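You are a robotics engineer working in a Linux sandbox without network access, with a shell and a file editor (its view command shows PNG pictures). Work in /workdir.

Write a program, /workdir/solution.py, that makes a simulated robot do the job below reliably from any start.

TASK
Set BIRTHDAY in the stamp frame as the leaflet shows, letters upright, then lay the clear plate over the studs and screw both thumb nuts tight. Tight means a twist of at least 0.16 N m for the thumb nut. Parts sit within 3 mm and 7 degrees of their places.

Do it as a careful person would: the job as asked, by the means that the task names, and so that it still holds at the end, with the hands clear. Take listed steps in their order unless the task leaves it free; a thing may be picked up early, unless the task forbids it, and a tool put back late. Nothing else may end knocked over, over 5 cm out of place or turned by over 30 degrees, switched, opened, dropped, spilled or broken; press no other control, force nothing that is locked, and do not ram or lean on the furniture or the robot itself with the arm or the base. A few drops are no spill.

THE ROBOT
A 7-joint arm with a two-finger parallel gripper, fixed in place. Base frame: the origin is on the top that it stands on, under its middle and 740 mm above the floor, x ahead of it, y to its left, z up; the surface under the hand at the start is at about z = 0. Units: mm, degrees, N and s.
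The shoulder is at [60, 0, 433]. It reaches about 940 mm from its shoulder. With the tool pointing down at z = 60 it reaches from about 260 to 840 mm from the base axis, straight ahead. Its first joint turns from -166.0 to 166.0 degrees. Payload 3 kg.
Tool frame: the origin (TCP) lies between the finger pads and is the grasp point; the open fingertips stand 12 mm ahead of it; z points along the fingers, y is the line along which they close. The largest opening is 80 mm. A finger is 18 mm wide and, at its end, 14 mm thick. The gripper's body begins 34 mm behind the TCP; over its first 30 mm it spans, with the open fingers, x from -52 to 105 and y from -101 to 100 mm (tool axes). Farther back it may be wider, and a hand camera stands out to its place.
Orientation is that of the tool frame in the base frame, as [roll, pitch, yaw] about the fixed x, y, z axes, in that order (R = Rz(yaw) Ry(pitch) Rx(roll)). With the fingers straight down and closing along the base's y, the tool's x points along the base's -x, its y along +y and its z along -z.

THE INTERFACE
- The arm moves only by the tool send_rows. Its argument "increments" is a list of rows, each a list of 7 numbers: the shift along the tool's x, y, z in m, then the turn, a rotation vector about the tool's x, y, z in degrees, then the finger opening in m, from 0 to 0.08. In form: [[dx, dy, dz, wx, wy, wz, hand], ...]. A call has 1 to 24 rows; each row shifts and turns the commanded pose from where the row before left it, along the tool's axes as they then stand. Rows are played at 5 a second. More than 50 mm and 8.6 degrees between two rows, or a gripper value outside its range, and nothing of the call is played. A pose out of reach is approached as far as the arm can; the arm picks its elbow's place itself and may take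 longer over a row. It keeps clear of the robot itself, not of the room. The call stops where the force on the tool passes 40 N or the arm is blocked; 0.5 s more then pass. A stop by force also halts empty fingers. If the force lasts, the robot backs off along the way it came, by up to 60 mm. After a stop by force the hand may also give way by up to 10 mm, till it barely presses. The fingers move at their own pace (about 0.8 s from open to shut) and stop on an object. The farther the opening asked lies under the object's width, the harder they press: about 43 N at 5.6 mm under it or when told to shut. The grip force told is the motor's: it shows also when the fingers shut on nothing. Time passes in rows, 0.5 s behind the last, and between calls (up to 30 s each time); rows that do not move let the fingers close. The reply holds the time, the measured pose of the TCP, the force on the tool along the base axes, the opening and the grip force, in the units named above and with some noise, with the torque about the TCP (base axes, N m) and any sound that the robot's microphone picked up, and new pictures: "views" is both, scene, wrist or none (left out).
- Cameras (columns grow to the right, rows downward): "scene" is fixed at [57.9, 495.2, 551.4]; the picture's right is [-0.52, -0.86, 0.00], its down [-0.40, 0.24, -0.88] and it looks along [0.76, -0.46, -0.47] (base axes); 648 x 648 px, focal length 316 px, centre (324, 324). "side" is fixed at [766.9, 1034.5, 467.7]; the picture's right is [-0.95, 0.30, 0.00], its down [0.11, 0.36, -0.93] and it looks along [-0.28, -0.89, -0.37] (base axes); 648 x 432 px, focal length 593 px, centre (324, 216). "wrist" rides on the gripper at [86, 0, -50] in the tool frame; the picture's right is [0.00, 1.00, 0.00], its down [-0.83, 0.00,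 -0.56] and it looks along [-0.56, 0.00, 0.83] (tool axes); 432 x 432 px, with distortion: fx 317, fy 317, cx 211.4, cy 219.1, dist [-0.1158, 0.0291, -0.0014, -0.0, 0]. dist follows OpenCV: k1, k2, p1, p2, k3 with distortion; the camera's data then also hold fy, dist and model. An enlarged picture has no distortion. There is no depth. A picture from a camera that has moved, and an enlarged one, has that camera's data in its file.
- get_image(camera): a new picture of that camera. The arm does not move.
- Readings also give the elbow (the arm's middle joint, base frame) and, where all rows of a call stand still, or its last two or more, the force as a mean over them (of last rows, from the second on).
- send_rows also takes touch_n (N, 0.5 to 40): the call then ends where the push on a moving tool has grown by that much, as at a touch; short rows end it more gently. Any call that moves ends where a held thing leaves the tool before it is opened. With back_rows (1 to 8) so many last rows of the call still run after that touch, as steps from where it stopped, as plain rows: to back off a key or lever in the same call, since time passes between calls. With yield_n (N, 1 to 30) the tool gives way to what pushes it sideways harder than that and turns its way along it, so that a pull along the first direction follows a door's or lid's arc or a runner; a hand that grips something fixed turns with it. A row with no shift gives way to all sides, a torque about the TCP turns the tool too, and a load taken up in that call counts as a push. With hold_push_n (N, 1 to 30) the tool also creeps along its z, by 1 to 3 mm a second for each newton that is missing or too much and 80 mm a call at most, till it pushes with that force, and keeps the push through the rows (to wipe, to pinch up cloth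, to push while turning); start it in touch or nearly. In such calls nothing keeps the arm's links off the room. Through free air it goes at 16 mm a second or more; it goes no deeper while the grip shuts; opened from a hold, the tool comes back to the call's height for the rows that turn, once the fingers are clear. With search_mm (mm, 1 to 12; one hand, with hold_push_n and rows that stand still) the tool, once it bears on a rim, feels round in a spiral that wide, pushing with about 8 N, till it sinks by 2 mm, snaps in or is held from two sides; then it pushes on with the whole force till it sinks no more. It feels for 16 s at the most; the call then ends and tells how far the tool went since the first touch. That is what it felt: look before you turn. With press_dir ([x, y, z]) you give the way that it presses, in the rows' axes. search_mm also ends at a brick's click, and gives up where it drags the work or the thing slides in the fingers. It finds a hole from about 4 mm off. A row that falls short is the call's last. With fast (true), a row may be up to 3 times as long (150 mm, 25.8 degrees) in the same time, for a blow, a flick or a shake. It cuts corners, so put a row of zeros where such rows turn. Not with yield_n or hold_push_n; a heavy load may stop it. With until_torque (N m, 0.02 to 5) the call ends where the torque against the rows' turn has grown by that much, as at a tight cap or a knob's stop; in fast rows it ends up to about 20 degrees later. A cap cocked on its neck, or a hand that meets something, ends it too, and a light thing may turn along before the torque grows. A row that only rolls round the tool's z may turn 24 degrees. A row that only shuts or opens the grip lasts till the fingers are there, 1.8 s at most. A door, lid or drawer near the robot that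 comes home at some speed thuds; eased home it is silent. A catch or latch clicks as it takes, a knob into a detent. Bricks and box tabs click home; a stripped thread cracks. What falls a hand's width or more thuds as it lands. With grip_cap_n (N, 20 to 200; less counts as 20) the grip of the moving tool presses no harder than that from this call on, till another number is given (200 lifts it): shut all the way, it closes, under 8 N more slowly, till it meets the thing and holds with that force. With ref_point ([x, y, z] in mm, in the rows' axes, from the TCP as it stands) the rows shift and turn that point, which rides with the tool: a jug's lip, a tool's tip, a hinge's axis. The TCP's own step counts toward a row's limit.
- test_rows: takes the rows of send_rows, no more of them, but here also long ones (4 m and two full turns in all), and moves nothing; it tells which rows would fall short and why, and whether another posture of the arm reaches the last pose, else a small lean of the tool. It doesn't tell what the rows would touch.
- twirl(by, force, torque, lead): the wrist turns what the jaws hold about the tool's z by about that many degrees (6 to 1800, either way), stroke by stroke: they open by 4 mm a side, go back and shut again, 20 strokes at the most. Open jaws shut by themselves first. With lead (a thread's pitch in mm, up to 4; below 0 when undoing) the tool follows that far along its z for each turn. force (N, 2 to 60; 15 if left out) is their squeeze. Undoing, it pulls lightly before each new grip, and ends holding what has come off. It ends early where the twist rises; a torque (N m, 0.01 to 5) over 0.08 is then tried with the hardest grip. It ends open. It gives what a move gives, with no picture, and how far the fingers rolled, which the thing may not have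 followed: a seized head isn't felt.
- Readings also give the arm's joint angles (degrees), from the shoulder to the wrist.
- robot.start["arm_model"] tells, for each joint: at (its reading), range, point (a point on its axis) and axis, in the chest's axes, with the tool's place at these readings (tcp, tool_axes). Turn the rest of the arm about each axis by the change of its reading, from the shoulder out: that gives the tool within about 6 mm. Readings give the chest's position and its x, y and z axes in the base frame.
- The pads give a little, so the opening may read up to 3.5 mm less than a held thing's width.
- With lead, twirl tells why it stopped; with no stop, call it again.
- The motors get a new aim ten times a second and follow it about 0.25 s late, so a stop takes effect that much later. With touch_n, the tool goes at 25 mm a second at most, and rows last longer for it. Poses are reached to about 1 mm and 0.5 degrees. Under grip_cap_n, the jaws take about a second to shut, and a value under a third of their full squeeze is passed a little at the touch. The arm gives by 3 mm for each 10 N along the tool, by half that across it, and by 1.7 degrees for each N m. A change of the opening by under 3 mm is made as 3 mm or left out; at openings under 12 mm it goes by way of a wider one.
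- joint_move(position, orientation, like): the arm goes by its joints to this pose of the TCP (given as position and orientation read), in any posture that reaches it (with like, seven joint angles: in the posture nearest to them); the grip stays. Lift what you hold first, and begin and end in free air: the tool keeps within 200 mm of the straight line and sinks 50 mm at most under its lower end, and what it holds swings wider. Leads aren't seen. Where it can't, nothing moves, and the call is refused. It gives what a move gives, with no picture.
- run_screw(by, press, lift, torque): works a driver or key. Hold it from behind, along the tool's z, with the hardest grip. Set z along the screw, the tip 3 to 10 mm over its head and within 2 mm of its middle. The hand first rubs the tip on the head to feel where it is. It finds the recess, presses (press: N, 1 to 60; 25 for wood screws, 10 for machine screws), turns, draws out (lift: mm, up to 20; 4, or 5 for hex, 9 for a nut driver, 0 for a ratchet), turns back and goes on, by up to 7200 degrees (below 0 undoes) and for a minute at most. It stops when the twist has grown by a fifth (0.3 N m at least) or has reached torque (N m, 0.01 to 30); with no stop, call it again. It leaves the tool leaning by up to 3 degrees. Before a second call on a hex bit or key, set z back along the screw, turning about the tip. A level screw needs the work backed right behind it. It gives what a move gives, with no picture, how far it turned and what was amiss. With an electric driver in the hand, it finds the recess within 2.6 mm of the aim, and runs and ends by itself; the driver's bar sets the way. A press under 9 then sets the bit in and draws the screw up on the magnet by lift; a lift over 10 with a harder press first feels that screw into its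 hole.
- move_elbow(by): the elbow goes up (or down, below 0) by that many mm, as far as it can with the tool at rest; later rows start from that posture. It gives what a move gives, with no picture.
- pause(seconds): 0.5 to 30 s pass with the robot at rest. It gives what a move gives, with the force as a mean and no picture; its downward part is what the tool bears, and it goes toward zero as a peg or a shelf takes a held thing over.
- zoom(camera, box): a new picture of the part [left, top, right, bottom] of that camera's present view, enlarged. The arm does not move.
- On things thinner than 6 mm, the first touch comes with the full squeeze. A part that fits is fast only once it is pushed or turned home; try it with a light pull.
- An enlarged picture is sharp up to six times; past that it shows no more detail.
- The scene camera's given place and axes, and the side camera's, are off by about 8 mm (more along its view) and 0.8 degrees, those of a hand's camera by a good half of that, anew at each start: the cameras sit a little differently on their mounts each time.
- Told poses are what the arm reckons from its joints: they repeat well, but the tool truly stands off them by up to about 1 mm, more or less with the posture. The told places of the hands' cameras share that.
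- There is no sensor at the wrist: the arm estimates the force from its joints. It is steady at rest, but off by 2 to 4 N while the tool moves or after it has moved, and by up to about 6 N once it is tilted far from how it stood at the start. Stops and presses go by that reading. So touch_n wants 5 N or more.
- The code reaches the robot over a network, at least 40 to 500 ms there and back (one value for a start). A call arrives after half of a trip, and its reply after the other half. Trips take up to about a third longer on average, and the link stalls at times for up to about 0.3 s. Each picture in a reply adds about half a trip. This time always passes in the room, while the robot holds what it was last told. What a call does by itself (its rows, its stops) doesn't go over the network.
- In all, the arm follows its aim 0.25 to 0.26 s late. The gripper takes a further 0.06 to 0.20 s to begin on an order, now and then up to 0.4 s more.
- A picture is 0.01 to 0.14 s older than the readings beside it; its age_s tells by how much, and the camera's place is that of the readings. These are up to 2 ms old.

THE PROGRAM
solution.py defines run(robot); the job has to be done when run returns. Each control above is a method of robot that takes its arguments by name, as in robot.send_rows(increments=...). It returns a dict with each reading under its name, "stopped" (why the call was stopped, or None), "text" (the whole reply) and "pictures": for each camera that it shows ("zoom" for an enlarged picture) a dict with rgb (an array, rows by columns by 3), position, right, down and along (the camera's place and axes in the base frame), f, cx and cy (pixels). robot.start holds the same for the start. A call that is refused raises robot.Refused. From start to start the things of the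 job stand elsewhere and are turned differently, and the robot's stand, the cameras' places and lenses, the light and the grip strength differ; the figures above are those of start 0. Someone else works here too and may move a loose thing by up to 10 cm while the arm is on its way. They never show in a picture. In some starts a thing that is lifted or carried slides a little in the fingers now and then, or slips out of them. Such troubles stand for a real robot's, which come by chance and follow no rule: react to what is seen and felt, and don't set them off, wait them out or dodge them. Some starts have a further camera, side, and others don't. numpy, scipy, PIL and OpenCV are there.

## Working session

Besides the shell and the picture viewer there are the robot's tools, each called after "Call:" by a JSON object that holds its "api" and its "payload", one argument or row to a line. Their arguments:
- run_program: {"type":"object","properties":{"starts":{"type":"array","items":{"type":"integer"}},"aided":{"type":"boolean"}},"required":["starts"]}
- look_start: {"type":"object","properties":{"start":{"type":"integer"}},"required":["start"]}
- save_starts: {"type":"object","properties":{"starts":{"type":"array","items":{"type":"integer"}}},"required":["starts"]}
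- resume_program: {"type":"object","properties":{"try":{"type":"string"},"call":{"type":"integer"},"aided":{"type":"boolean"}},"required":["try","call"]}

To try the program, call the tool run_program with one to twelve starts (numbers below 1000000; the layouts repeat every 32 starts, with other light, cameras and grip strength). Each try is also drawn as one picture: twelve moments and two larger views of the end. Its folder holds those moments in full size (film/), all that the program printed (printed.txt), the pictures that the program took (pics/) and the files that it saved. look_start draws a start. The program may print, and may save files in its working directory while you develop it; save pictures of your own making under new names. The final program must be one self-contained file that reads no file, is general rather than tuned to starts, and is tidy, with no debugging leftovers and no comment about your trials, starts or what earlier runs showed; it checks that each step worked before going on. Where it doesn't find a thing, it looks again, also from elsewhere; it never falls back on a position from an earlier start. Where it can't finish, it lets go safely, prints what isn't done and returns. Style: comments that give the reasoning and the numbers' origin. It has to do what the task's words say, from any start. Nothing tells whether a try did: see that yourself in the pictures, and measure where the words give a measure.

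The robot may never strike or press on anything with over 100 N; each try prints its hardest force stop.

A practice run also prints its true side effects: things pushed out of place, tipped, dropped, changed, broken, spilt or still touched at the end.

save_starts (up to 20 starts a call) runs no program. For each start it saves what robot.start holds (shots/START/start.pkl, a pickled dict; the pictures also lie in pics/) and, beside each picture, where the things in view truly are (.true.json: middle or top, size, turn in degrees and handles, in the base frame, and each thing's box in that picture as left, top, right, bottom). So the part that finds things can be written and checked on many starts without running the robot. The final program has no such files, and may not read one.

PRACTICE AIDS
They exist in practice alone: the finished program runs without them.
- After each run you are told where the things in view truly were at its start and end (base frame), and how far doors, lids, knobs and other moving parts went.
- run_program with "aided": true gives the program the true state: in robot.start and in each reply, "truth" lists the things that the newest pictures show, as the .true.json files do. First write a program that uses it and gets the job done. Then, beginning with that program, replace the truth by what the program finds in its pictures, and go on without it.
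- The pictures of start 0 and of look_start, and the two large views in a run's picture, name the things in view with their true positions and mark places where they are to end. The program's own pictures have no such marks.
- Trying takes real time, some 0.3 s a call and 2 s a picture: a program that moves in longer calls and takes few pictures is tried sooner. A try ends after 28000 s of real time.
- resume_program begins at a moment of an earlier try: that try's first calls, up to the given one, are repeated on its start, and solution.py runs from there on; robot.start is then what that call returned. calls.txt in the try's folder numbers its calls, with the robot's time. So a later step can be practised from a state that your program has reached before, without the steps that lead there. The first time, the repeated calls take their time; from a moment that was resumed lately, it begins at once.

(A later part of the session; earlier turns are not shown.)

```bash
cd /workdir && cat build.sh && wc -l src/*.py && cat src/a_base.py
```

```text
#!/bin/bash
# build.sh x_file : dev build
cd /workdir; cat src/[a-m]_*.py src/dev.py src/$1.py > solution.py; python3 -c "import ast;ast.parse(open('solution.py').read())"
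  249 src/a_base.py
  238 src/b_arm.py
  135 src/c_frame.py
  283 src/d_parts.py
   35 src/dev.py
  149 src/e_room.py
   70 src/g_start.py
   34 src/x_survey.py
   20 src/x_t.py
 1213 total
"""Sets BIRTHDAY in the stamp frame, lays the clear plate over the studs and tightens both nuts."""
import functools
import itertools

import cv2
import numpy as np
from scipy.ndimage import map_coordinates
from scipy.optimize import least_squares
from scipy.spatial.transform import Rotation

# Lengths are in mm and angles in degrees. A pose is a 4 x 4 matrix.

# ---------------------------------------------------------------- the kit
# Sizes are measured on the parts. The frame's axes: x along the row from socket 1 to 8, y away
# from the printed numbers, origin in the middle of its top face.
FRAME_SIZE = (210.0, 44.0, 16.5)
FRAME_TOP = 28.5                    # above the table, when it sits in its holder
HOLDER_RIM = 22.0
SOCKET_SIZE = (13.0, 17.0)
SOCKET_X = (np.arange(8) - 3.5) * 17.0
STUD_X = 86.5
COLLAR_TOP, STUD_TOP = 12.2, 26.7   # above the frame's top

UP = np.array([0.0, 0.0, 1.0])
# Sets of motions that a fit may change: shifts along x, y, z are 0 to 2, turns about them 3 to 5.
ALL, LEVEL, UPRIGHT = [0, 1, 2, 3, 4, 5], [0, 1, 5], [0, 1, 2, 5]


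class Trouble(Exception):
    """A step didn't work; the message tells what was seen or felt."""


# ---------------------------------------------------------------- poses
def pose(at=(0, 0, 0), turn=None):
    T = np.eye(4)
    T[:3, 3] = at
    if turn is not None:
        T[:3, :3] = turn
    return T


def rot(axis, angle):
    return Rotation.from_euler(axis, angle, degrees=True).as_matrix()


def rotvec(vector):
    return Rotation.from_rotvec(vector, degrees=True).as_matrix()


def turn_between(A, B):
    """The rotation vector from A to B, in A's axes."""
    return Rotation.from_matrix(A[:3, :3].T @ B[:3, :3]).as_rotvec(degrees=True)


def flat(x, y, z, yaw):
    return pose((x, y, z), rot('z', yaw))


def yaw_of(T):
    return np.degrees(np.arctan2(T[1, 0], T[0, 0]))


def shifted(T, by):
    return pose(T[:3, 3] + by, T[:3, :3])


def apply(T, points):
    return np.asarray(points, float) @ T[:3, :3].T + T[:3, 3]


inv = np.linalg.inv
norm = np.linalg.norm


def unit(v):
    return v / np.maximum(norm(v, axis=-1, keepdims=True), 1e-9)


def wrap(angle, low=-180.0):
    return (angle - low) % 360.0 + low


def corners(low, high):
    return np.array(list(itertools.product(*zip(low, high))), float)


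# ---------------------------------------------------------------- pictures
class View:
    """A picture and its camera. `mount` corrects the camera's told pose, in its own axes."""

    def __init__(self, picture, mount=None):
        self.rgb = np.ascontiguousarray(picture['rgb'])
        axes = np.column_stack([picture[k] for k in ('right', 'down', 'along')])
        self.told = pose(picture['position'], Rotation.from_matrix(axes).as_matrix())
        self.T = self.told if mount is None else self.told @ mount
        self.f = picture['f']
        # The told centre counts from a pixel's corner; arrays count from its middle.
        self.centre = np.array([picture['cx'], picture['cy']]) - 0.5
        self.k1, self.k2 = picture.get('dist', (0, 0))[:2]
        self.size = np.array(self.rgb.shape[1::-1])
        self.hidden = np.zeros(self.rgb.shape[:2], np.uint8)   # where the fingers are
        self.gain = np.ones(3)                                 # takes out the colour cast

    @property
    def eye(self):
        return self.T[:3, 3]

    def colours(self):
        """The picture without its colour cast and grain."""
        return cv2.GaussianBlur((self.rgb * self.gain).astype(np.float32), (0, 0), 0.8) + 1

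    def project(self, points, T=None):
        T = self.T if T is None else T
        q = (np.asarray(points, float) - T[:3, 3]) @ T[:3, :3]
        xy = q[..., :2] / np.maximum(q[..., 2:], 1.0)
        if self.k1:
            r2 = np.minimum((xy ** 2).sum(-1, keepdims=True), 2.0)
            xy = xy * (1 + self.k1 * r2 + self.k2 * r2 ** 2)
        return xy * self.f + self.centre

    def rays(self, pixels):
        seen = xy = (np.asarray(pixels, float) - self.centre) / self.f
        for _ in range(8 if self.k1 else 0):
            r2 = (xy ** 2).sum(-1, keepdims=True)
            xy = seen / (1 + self.k1 * r2 + self.k2 * r2 ** 2)
        return np.concatenate([xy, np.ones_like(xy[..., :1])], -1) @ self.T[:3, :3].T

    def on_level(self, pixels, z):
        ray = self.rays(pixels)
        return self.eye + ray * (z - self.eye[2]) / np.minimum(ray[..., 2:], -1e-3)

    def scale(self, point):
        """Pixels per mm at that point."""
        return self.f / max((point - self.eye) @ self.T[:3, 2], 1.0)

    def shows(self, pixels, border=2):
        inside = ((pixels >= border) & (pixels <= self.size - 1 - border)).all(-1)
        at = np.clip(np.round(pixels), 0, self.size - 1).astype(int)
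        return inside & (self.hidden[at[..., 1], at[..., 0]] == 0)

    def box_round(self, points, margin, T=None):
        """The square to enlarge for these points and `margin` mm round them, or None."""
        T = self.T if T is None else T
        points = np.atleast_2d(points)
        pixels = self.project(points, T)
        spare = margin * self.f / max(np.mean((points - T[:3, 3]) @ T[:3, 2]), 30)
        low, high = (np.clip(p, 0, self.size) for p in (pixels.min(0) - spare, pixels.max(0) + spare))
        if (high - low).min() < 8:
            return None
        # An enlargement is sharp up to six times.
        half = np.clip((high - low).max(), self.size.max() / 6, self.size.min()) / 2
        middle = np.clip((low + high) / 2, half, self.size - half)
        return [int(round(v)) for v in (*(middle - half), *(middle + half))]

    def outline(self, points):
        """Mask of the convex body with these corners."""
        mask = np.zeros_like(self.hidden)
        pixels = np.clip(self.project(points), -5000, 5000)
        cv2.fillConvexPoly(mask, cv2.convexHull(np.round(pixels * 8).astype(np.int32)), 1, shift=3)
        return mask

    def flatten(self, T, half, step, image=None):
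        """The plane z = 0 of T as a map, rows along its y and columns along its x, with the
        mask of what the picture shows of it."""
        image = self.rgb if image is None else image
        x, y = (np.arange(-round(h / step), round(h / step) + 1) * step for h in half)
        grid = np.stack(np.broadcast_arrays(x[None, :], y[:, None], 0.0), -1)
        pixels = self.project(apply(T, grid)).astype(np.float32)
        blur = 0.4 * step * self.scale(T[:3, 3])
        if 0.6 < blur < 6:
            image = cv2.GaussianBlur(image, (0, 0), blur)
        return (cv2.remap(image, pixels, None, cv2.INTER_LINEAR, borderMode=cv2.BORDER_REPLICATE),
                self.shows(pixels, 0))


def edge_offsets(view, image, points, tangents, outward, reach, signed):
    """Looks across model edges, `reach` mm either way, for the sharpest step in `image`.

    With `signed`, only steps that get brighter going outward count. Returns which points found
    one, where it lies, the pixel normals and the slopes as a share of the brightness there."""
    at = view.project(points)
    along = unit(view.project(points + 0.1 * tangents) - at)
    normal = along[:, ::-1] * (1, -1)
    normal *= np.where(((view.project(points + 0.1 * outward) - at) * normal).sum(1) < 0, -1, 1)[:, None]
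    span = max(2.5, reach * view.scale(points.mean(0)))
    steps = np.arange(-np.ceil(span * 2) - 2, np.ceil(span * 2) + 3) / 2
    line = at[:, None] + steps[None, :, None] * normal[:, None]
    # Five parallel lines are averaged against the grain of the picture.
    wide = (line[None] + np.arange(-2, 3)[:, None, None, None] * along[None, :, None]).astype(np.float32)
    values = np.mean([cv2.remap(image, w, None, cv2.INTER_LINEAR, borderMode=cv2.BORDER_REPLICATE)
                      for w in wide], 0).reshape(len(at), len(steps), -1)
    slope = np.gradient(cv2.GaussianBlur(values, (7, 1), 1.4).reshape(values.shape), axis=1) * 2
    slope = slope[..., 0] if signed else norm(slope, axis=2)
    # Of two like steps the nearer one wins.
    best = (slope * (1 - 0.4 * (steps / steps[-1]) ** 2))[:, 2:-2].argmax(1) + 2
    rows = np.arange(len(at))
    for _ in range(2):
        best = np.clip(best + np.sign(slope[rows, best + 1] - slope[rows, best - 1]).astype(int)
                       * (np.maximum(slope[rows, best + 1], slope[rows, best - 1]) > slope[rows, best]),
                       1, len(steps) - 2)
    before, peak, after = (slope[rows, best + k] for k in (-1, 0, 1))
    shift = steps[best] + np.clip(0.25 * (after - before) / np.maximum(2 * peak - before - after, 1e-6), -0.5, 0.5)
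    found = at + shift[:, None] * normal
    ok = (peak >= np.maximum(before, after)) & (peak > 0) & view.shows(at, 4) & view.shows(found, 4)
    return ok, found, normal, peak / (values[rows, best].mean(1) + 12)


def placed_edges(T, edges):
    return apply(T, edges[:, 0]), edges[:, 1] @ T[:3, :3].T, edges[:, 2] @ T[:3, :3].T


def moved(T, x):
    """The pose after a shift x[:3] and a turn x[3:], both along its own axes."""
    return T @ pose(x[:3], rotvec(x[3:]))


def fit_edges(view, image, T, edges, free, reaches, signed=False, faint=0.015):
    """Moves a model until its edges lie on steps in the picture.

    `edges` holds rows of point, tangent and outward normal; `free` lists which of the six motions
    of moved() may change. Returns the pose and the share of the shown edges that were met."""
    met = 0.0
    for reach in reaches:
        points, tangents, outward = placed_edges(T, edges)
        ok, found, normal, strength = edge_offsets(view, image, points, tangents, outward, reach, signed)
        ok &= strength > faint
        if ok.sum() < 12:
            return T, 0.0
        scale = view.scale(points[ok].mean(0))

        def misses(values):
            x = np.zeros(6)
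            x[free] = values
            miss = ((view.project(apply(moved(T, x), edges[ok, 0])) - found[ok]) * normal[ok]).sum(1)
            # The faint pull towards the guess settles motions that the edges leave open.
            return np.r_[miss / scale, 0.01 * values]

        fit = least_squares(misses, np.zeros(len(free)), loss='cauchy', f_scale=0.3 * reach, max_nfev=12)
        x = np.zeros(6)
        x[free] = fit.x
        T = moved(T, x)
        near = abs(fit.fun[:ok.sum()]) < max(0.35, 1 / scale)
        met = near.sum() / view.shows(view.project(points), 4).sum()
    return T, met


def red_image(view):
    """The red channel, in which wood is brightest against holes, ink and the black holder."""
    return view.rgb[..., 0].astype(np.float32)
```

```bash
cd /workdir && cat src/b_arm.py src/c_frame.py
```

```text
# ---------------------------------------------------------------- the arm
SHOULDER = np.array([60.0, 0.0, 433.0])
ARM_SPAN = (232.0, 712.0)   # shoulder to wrist: 223 folded and 719 stretched, less a reserve
UPPER_ARM, FOREARM = 326.6, 392.8
WRIST_BACK, WRIST_ASIDE = 207.0, 88.0   # the wrist's place from the TCP, by the arm model
ROLL_RANGE = (-200.0, 110.0)            # the last joint's range, less 9 degrees a side
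CAMERA = np.array([86.0, 0.0, -50.0])   # in the tool's axes
DOWN = np.diag([-1.0, 1.0, -1.0])       # fingers down, camera towards the base's -x


def azimuth(point):
    return np.degrees(np.arctan2(point[1] - SHOULDER[1], point[0] - SHOULDER[0]))


def radius(point):
    return norm(point[:2] - SHOULDER[:2])


def polar(r, angle, z):
    return np.array([*(SHOULDER[:2] + r * rot('z', angle)[:2, 0]), z])


def within(point, near, far):
    """The point, moved towards or away from the first joint's axis into that ring."""
    return polar(np.clip(radius(point), near, far), azimuth(point), point[2])


def hand(yaw, pitch=0.0):
    """The tool's axes: the camera looks towards `yaw`; `pitch` swings the fingers to its side."""
    return rot('z', yaw) @ DOWN @ rot('y', pitch)


def lean_and_roll(T):
    """Splits the tool's axes into a lean from the vertical and about the last joint's angle."""
    axis = np.cross(-UP, T[:3, 2])
    lean = unit(axis) * np.degrees(np.arctan2(norm(axis), -T[2, 2]))
    yaw = yaw_of(rotvec(-lean) @ T[:3, :3] @ DOWN)
    # The gap in the joint's range lies round 135 degrees.
    return lean, wrap(azimuth(T[:3, 3]) - yaw, -225.0)


def wrist_of(T):
    """Where the wrist is when it stands aside towards the shoulder, as in a long reach."""
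    axis = T[:3, 2]
    back = T[:3, 3] - WRIST_BACK * axis
    # Close to the base the offset still points at the first joint's axis, not up.
    aim = np.array([*SHOULDER[:2], back[2] + 0.25 * (SHOULDER[2] - back[2])]) - back
    return back + WRIST_ASIDE * unit(aim - (aim @ axis) * axis)


def nominal_joints(T):
    """About the joint angles for this pose with the elbow at its top."""
    wrist = wrist_of(T)
    span = np.clip(norm(wrist - SHOULDER), 100, 719)

    def corner(a, b, opposite):
        return np.degrees(np.arccos((a * a + b * b - opposite * opposite) / (2 * a * b)))

    # The elbow stands 82.5 mm aside, so the links' lines are 14.6 and 12.1 degrees off their axes.
    shoulder = np.degrees(np.arctan2(radius(wrist), wrist[2] - SHOULDER[2])) - corner(UPPER_ARM, span, FOREARM) - 14.6
    elbow = 206.7 - corner(UPPER_ARM, FOREARM, span)
    outward = np.degrees(np.arctan2(T[:3, 2] @ rot('z', azimuth(wrist))[:, 0], -T[2, 2]))
    return [azimuth(wrist), shoulder, 0.0, elbow, 0.0, 180 + outward - shoulder - elbow, lean_and_roll(T)[1]]


def reserve(T):
    """How many mm the arm is from being fully stretched or folded. A degree to the stop of the
    wrist's bend (-35 degrees, less a reserve) counts as 3 mm."""
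    span = norm(wrist_of(T) - SHOULDER)
    return min(ARM_SPAN[1] - span, span - ARM_SPAN[0], 3 * (nominal_joints(T)[5] + 28) if span < 450 else 99)


def in_reach(T):
    return reserve(T) >= 0 and ROLL_RANGE[0] < lean_and_roll(T)[1] < ROLL_RANGE[1]


def line(A, B, step, angle=6.0):
    """Poses on the straight way from A to B, at most `step` mm and `angle` degrees apart."""
    turn, way = turn_between(A, B), B[:3, 3] - A[:3, 3]
    n = int(max(1, np.ceil(norm(way) / step), np.ceil(norm(turn) / angle)))
    return [pose(A[:3, 3] + way * k / n, A[:3, :3] @ rotvec(turn * k / n)) for k in range(1, n + 1)]


def reachable(T, spare=0.0):
    """The pose, moved along the radius as little as it takes to bring it within reach."""
    for _ in range(40):
        if reserve(T) >= spare:
            break
        at = T[:3, 3]
        T = pose(polar(radius(at) + (-6 if radius(at) > 500 else 6), azimuth(at), at[2]), T[:3, :3])
    return T


def sweep(A, B):
    """Poses from A to B: on the straight line, but round the base, within reach, and with the
    last joint kept off the gap in its range."""
    def coordinates(T):
        lean, roll = lean_and_roll(T)
        return np.array([*T[:3, 3], roll, *(rot('z', -azimuth(T[:3, 3])) @ lean)])

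    a, b = coordinates(A), coordinates(B)
    length = norm((b - a)[:2])
    t = np.linspace(0, 1, 101)
    c = a + (b - a) * t[:, None]
    # The hand is 100 mm wide a side, and the stand reaches 80 mm beyond the first joint's axis.
    least = np.minimum(300, np.minimum(radius(a) + 0.6 * length * t, radius(b) + 0.6 * length * (1 - t)))
    angle = np.array([azimuth(p) for p in c])
    at = np.array([polar(max(radius(p), r), q, p[2]) for p, r, q in zip(c, least, angle)])
    if abs(angle[-1] - angle[0]) > 120:
        angle = np.linspace(angle[0], angle[-1], len(t))
        at = np.array([polar(radius(p), q, p[2]) for p, q in zip(at, angle)])
    # A row may hold 50 mm and 8.6 degrees.
    turn = abs(np.diff(angle - c[:, 3])) + norm(np.diff(c[:, 4:], axis=0), axis=1) \
        + abs(np.diff(angle)) * np.radians(norm(c[1:, 4:], axis=1))
    cost = np.r_[0, np.cumsum(np.maximum(norm(np.diff(at, axis=0), axis=1) / 44, turn / 8) + 1e-6)]
    # Start and end are eased; the middle is then 1.2 times as fast as the mean.
    n = int(np.ceil(1.2 * cost[-1]))
    k = np.arange(1, n) / n
    table = np.column_stack([at, angle, c[:, 3:]])
    poses = []
    for done in cost[-1] * (k - 0.2 * np.sin(2 * np.pi * k) / (2 * np.pi)):
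        row = [np.interp(done, cost, column) for column in table.T]
        poses.append(reachable(pose(row[:3], rotvec(rot('z', row[3]) @ row[5:]) @ hand(row[3] - row[4]))))
    return poses + [B]


def finger_corners(gap, side, grow=0.0):
    """One finger as two convex bodies in the tool's axes: its tip, and the shank that spreads."""
    y = gap / 2
    tip = corners((-9 - grow, y - grow, -7), (9 + grow, y + 14 + grow, 12 + grow))
    shank = np.vstack([corners((-9 - grow, y + 5 - grow, -5), (9 + grow, y + 14 + grow, -5)),
                       corners((-11 - grow, y + 8 - grow, -37), (11 + grow, y + 26 + grow, -22))])
    return [body * (1, side, 1) for body in (tip, shank)]


class Arm:
    """Sends rows, keeps track of the commanded pose, and takes the hand camera's pictures."""

    def __init__(self, robot):
        self.robot = robot
        self.mount = np.eye(4)
        self.opening = 80.0
        self.note(robot.start)
        self.aim = self.T
        picture = robot.start['pictures']['wrist']
        self.blank = View(picture)
        self.camera = inv(self.T) @ self.blank.told     # its told pose in the tool's axes

    def note(self, reply):
        self.reply = reply
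        self.T = pose(reply['position'], rot('xyz', reply['orientation']))
        self.gap = reply['finger_gap']
        self.stop = reply['stopped']

    def rows(self, poses):
        rows, last = [], self.aim
        for T in poses:
            shift = last[:3, :3].T @ (T[:3, 3] - last[:3, 3]) / 1000
            rows.append([float(v) for v in (*shift, *turn_between(last, T), self.opening / 1000)])
            last = T
        return rows

    def play(self, poses, opening=None, **options):
        """Goes through the poses. Returns False where the robot stopped on the way."""
        if opening is not None:
            self.opening = float(np.clip(opening, 0, 80))
        poses = [T for A, B in zip([self.aim] + poses, poses) for T in line(A, B, 49.0, 8.5)]
        calls = int(np.ceil(len(poses) / 24))
        for part in np.array_split(np.arange(len(poses)), calls):
            self.note(self.robot.send_rows(increments=self.rows([poses[i] for i in part]), **options))
            if self.stop:
                self.aim = self.T
                return False
            self.aim = poses[part[-1]]
        return True

    def straight(self, T, step=20.0, rest=0, **options):
        return self.play(line(self.aim, T, step) + [T] * rest, **options)

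    def swing(self, T, rest=1):
        poses = sweep(self.aim, T) + [T] * rest
        for part in np.array_split(np.arange(len(poses)), int(np.ceil(len(poses) / 24))):
            if not self.play([poses[i] for i in part]):
                return False
            self.straighten()
        return True

    def straighten(self):
        """Turns of the hand drag the elbow sideways, till joints end at their stops."""
        if abs(self.reply['joint angles'][2]) > 38:
            self.note(self.robot.move_elbow(by=80))
        if abs(self.reply['joint angles'][2]) > 90 and self.aim[2, 3] > 150:
            angles = Rotation.from_matrix(self.aim[:3, :3]).as_euler('xyz', degrees=True)
            try:
                self.note(self.robot.joint_move(position=self.aim[:3, 3].tolist(), orientation=angles.tolist(),
                                                like=[float(q) for q in nominal_joints(self.aim)]))
            except self.robot.Refused:
                pass    # the present posture serves, too

    def grip(self, opening, **options):
        return self.play([self.aim], opening, **options)

    def seen(self, picture):
        view = View(picture, self.mount)
        for side in (-1, 1):
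            for body in finger_corners(self.gap, side, 0.7 if self.calibrated else 5.0):
                view.hidden |= view.outline(apply(self.T, body))
        return view

    @property
    def calibrated(self):
        return not np.array_equal(self.mount, np.eye(4))

    def picture(self):
        return self.seen(self.robot.get_image(camera='wrist')['pictures']['wrist'])

    def zoom(self, points, margin):
        """An enlarged picture of these points and `margin` mm round them, or None."""
        box = self.blank.box_round(points, margin, self.T @ self.camera @ self.mount)
        return box and self.seen(self.robot.zoom(camera='wrist', box=box)['pictures']['zoom'])


def looking_at(point, axes, distance, slant):
    """The tool pose from which the camera sees the point `slant` degrees off the fingers' way."""
    return pose(point - axes @ (CAMERA + distance * rot('y', -slant)[:, 2]), axes)


def vantage(point, roll, distance, slant, low=90.0):
    """A pose to look at the point from, leaning only as far as the reach asks for."""
    angle = azimuth(point)
    for lean in (0, 10, 20, 30) if radius(point) > 500 else (0, -10, -20):
        T = looking_at(point, rotvec(rot('z', angle)[:, 1] * -lean) @ hand(angle - roll), distance, slant)
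        T[2, 3] = max(T[2, 3], low)
        if reserve(T) >= 25:
            break
    return reachable(T, 25)


# ---------------------------------------------------------------- seeing the frame
def rectangle_edges(x, width, depth, z=0.0, spacing=2.0, inset=1.8):
    """Points on a level rectangle's sides, with their tangents and outward normals."""
    rows = []
    for side in (-1, 1):
        for t in np.linspace(inset - width / 2, width / 2 - inset, int(width / spacing)):
            rows.append((x + t, side * depth / 2, z, 1, 0, 0, 0, side, 0))
        for t in np.linspace(inset - depth / 2, depth / 2 - inset, int(depth / spacing)):
            rows.append((x + side * width / 2, t, z, 0, 1, 0, side, 0, 0))
    return np.array(rows, float).reshape(-1, 3, 3)


# The rims are rounded, so that a socket looks 0.1 mm smaller than it is.
SOCKET_EDGES = [rectangle_edges(x, SOCKET_SIZE[0] - 0.1, SOCKET_SIZE[1] - 0.1) for x in SOCKET_X]


def pattern_matches(image, shown, pattern, angles, count):
    """The best matches of a pattern, a function of x and y in cells that is NaN outside it, on a
    map. Returns (correlation, column, row, angle), best first."""
    shown = shown.astype(np.float32)
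    image = (image - np.median(image[shown > 0])) * shown
    paint, reach = pattern
    y, x = np.mgrid[-reach:reach + 1, -reach:reach + 1]
    best, best_angle = np.full(image.shape, -1.0), np.zeros(image.shape)

    def total(values, kernel):
        return cv2.filter2D(values, -1, kernel, borderType=cv2.BORDER_CONSTANT)

    for angle in angles:
        c, s = rot('z', angle)[:2, 0]
        kernel = paint(c * x + s * y, c * y - s * x)
        inside = np.isfinite(kernel).astype(np.float32)
        kernel = np.nan_to_num(kernel - np.nanmean(kernel)).astype(np.float32)
        n = inside.sum()
        spread = np.maximum(total(image ** 2, inside) - total(image, inside) ** 2 / n, 0.002 * n)
        score = total(image, kernel) / np.sqrt(spread * (kernel ** 2).sum()) * shown
        best_angle[score > best] = angle
        best = np.maximum(best, score)
    found = []
    for _ in range(count):
        row, column = np.unravel_index(best.argmax(), best.shape)
        found.append((best[row, column], column, row, best_angle[row, column]))
        cv2.circle(best, (int(column), int(row)), reach, -1, -1)
    return found


def socket_pattern(step):
    """The row of dark sockets in its wooden bar, from above."""
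    def paint(x, y):
        x, y = abs(x) * step, abs(y) * step
        hole = (y < 8.5) & (x < 66) & (abs(x % 17 - 8.5) < 6.5)
        return np.where((x < 78) & (y < 20), -1.0 * hole, np.nan)

    return paint, int(82 / step)


def frame_candidates(view):
    """Places in a wide picture that look like the row of sockets, with their scores."""
    step, half = 2.0, 1000
    image, shown = view.flatten(pose(UP * FRAME_TOP), (half, half), step, np.log(red_image(view) + 12))
    axis = np.arange(-half, half + 1, step)
    x, y = np.meshgrid(axis, axis)
    # Farther than 4 mm a pixel the sockets merge; beyond 1 m they would be out of reach.
    shown &= (np.hypot(x, y) < half) & (np.hypot(np.hypot(x - view.eye[0], y - view.eye[1]), view.eye[2]) < 4 * view.f)
    if shown.sum() < 2000:
        return []
    left, top, width, height = cv2.boundingRect(shown.astype(np.uint8))
    part = np.s_[top:top + height, left:left + width]
    return [(score, flat(axis[left + column], axis[top + row], FRAME_TOP, angle)) for score, column, row, angle
            in pattern_matches(image[part], shown[part], socket_pattern(step), range(0, 180, 4), 3) if score > 0.55]


def match_sockets(view, guess, slack, turn):
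    """Finds the row of sockets within `slack` mm and `turn` degrees of the guess, or None."""
    step = 1.0
    log = np.log(red_image(view) + 12)
    matches = []
    # A camera's told place may be 15 mm off along its view, which changes the row's seen length.
    for farther in (-14, -7, 0, 7, 14):
        level = shifted(guess, farther * unit(guess[:3, 3] - view.eye))
        image, shown = view.flatten(level, (84 + slack, 30 + slack), step, log)
        if shown.mean() < 0.2:
            return None
        score, column, row, angle = pattern_matches(
            image, shown, socket_pattern(step), np.arange(-turn, turn + 1, 1.5), 1)[0]
        matches.append((score, level @ flat((column - image.shape[1] // 2) * step, (row - len(image) // 2) * step, 0, angle)))
    score, T = max(matches, key=lambda match: match[0])
    # A plain dark stripe scores up to 0.65, too; only the sockets ripple with their pitch.
    strip = view.flatten(T, (68, 5), step, log)[0].mean(0)
    strip -= strip.mean()
    ripple = abs(strip @ np.exp(2j * np.pi * np.arange(len(strip)) * step / 17)) ** 2 * 2 / len(strip)
    return T if score > 0.65 and ripple > 0.3 * (strip @ strip) else None


def numbers_in_front(views, T):
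    """The frame's pose, turned so that the printed numbers lie at -y."""
    ink = 0.0
    for view in views:
        image, shown = view.flatten(T, (64, 19), 0.25, np.log(red_image(view) + 12))
        # The numbers stand 11 to 19 mm from the middle; bare wood is even at their size.
        detail = np.maximum(cv2.GaussianBlur(image, (0, 0), 8) - cv2.GaussianBlur(image, (0, 0), 1), 0)
        both = shown[:28] & shown[::-1][:28]
        ink += ((detail[:28] - detail[::-1][:28]) * both).sum()
    return T if ink > 0 else T @ flat(0, 0, 0, 180)


def fit_mount(views, T):
    """Fits the frame's pose and the camera's true mounting to views from several sides.

    Returns the two poses and the mean miss in mm."""
    edges = np.vstack(SOCKET_EDGES)
    images = [red_image(view) for view, _ in views]
    sightings = []
    # Each view first finds the edges by itself, starting from its own match.
    for (view, guess), image in zip(views, images):
        guess, _ = fit_edges(view, image, guess, edges, ALL, (2.0, 1.2, 0.6), True, 0.03)
        ok, found, normal, strength = edge_offsets(view, image, *placed_edges(guess, edges), 0.5, True)
        ok &= strength > 0.03
        sightings.append((view, edges[ok, 0], found[ok], normal[ok], view.scale(T[:3, 3])))

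    def unpack(x):
        return T @ flat(*x[:4]), pose(x[4:7], rotvec(x[7:]))

    def misses(x):
        frame, mount = unpack(x)
        parts = [((view.project(apply(frame, points), view.told @ mount) - found) * normal).sum(1) / scale
                 for view, points, found, normal, scale in sightings]
        # A pose is told to some 0.3 mm, which a view's points share: hence the heavy weight on
        # the frame's known height.
        return np.concatenate(parts + [np.full(60, frame[2, 3] - FRAME_TOP)])

    fit = least_squares(misses, np.zeros(10), loss='soft_l1', f_scale=0.3)
    return (*unpack(fit.x), np.median(abs(fit.fun)))
```

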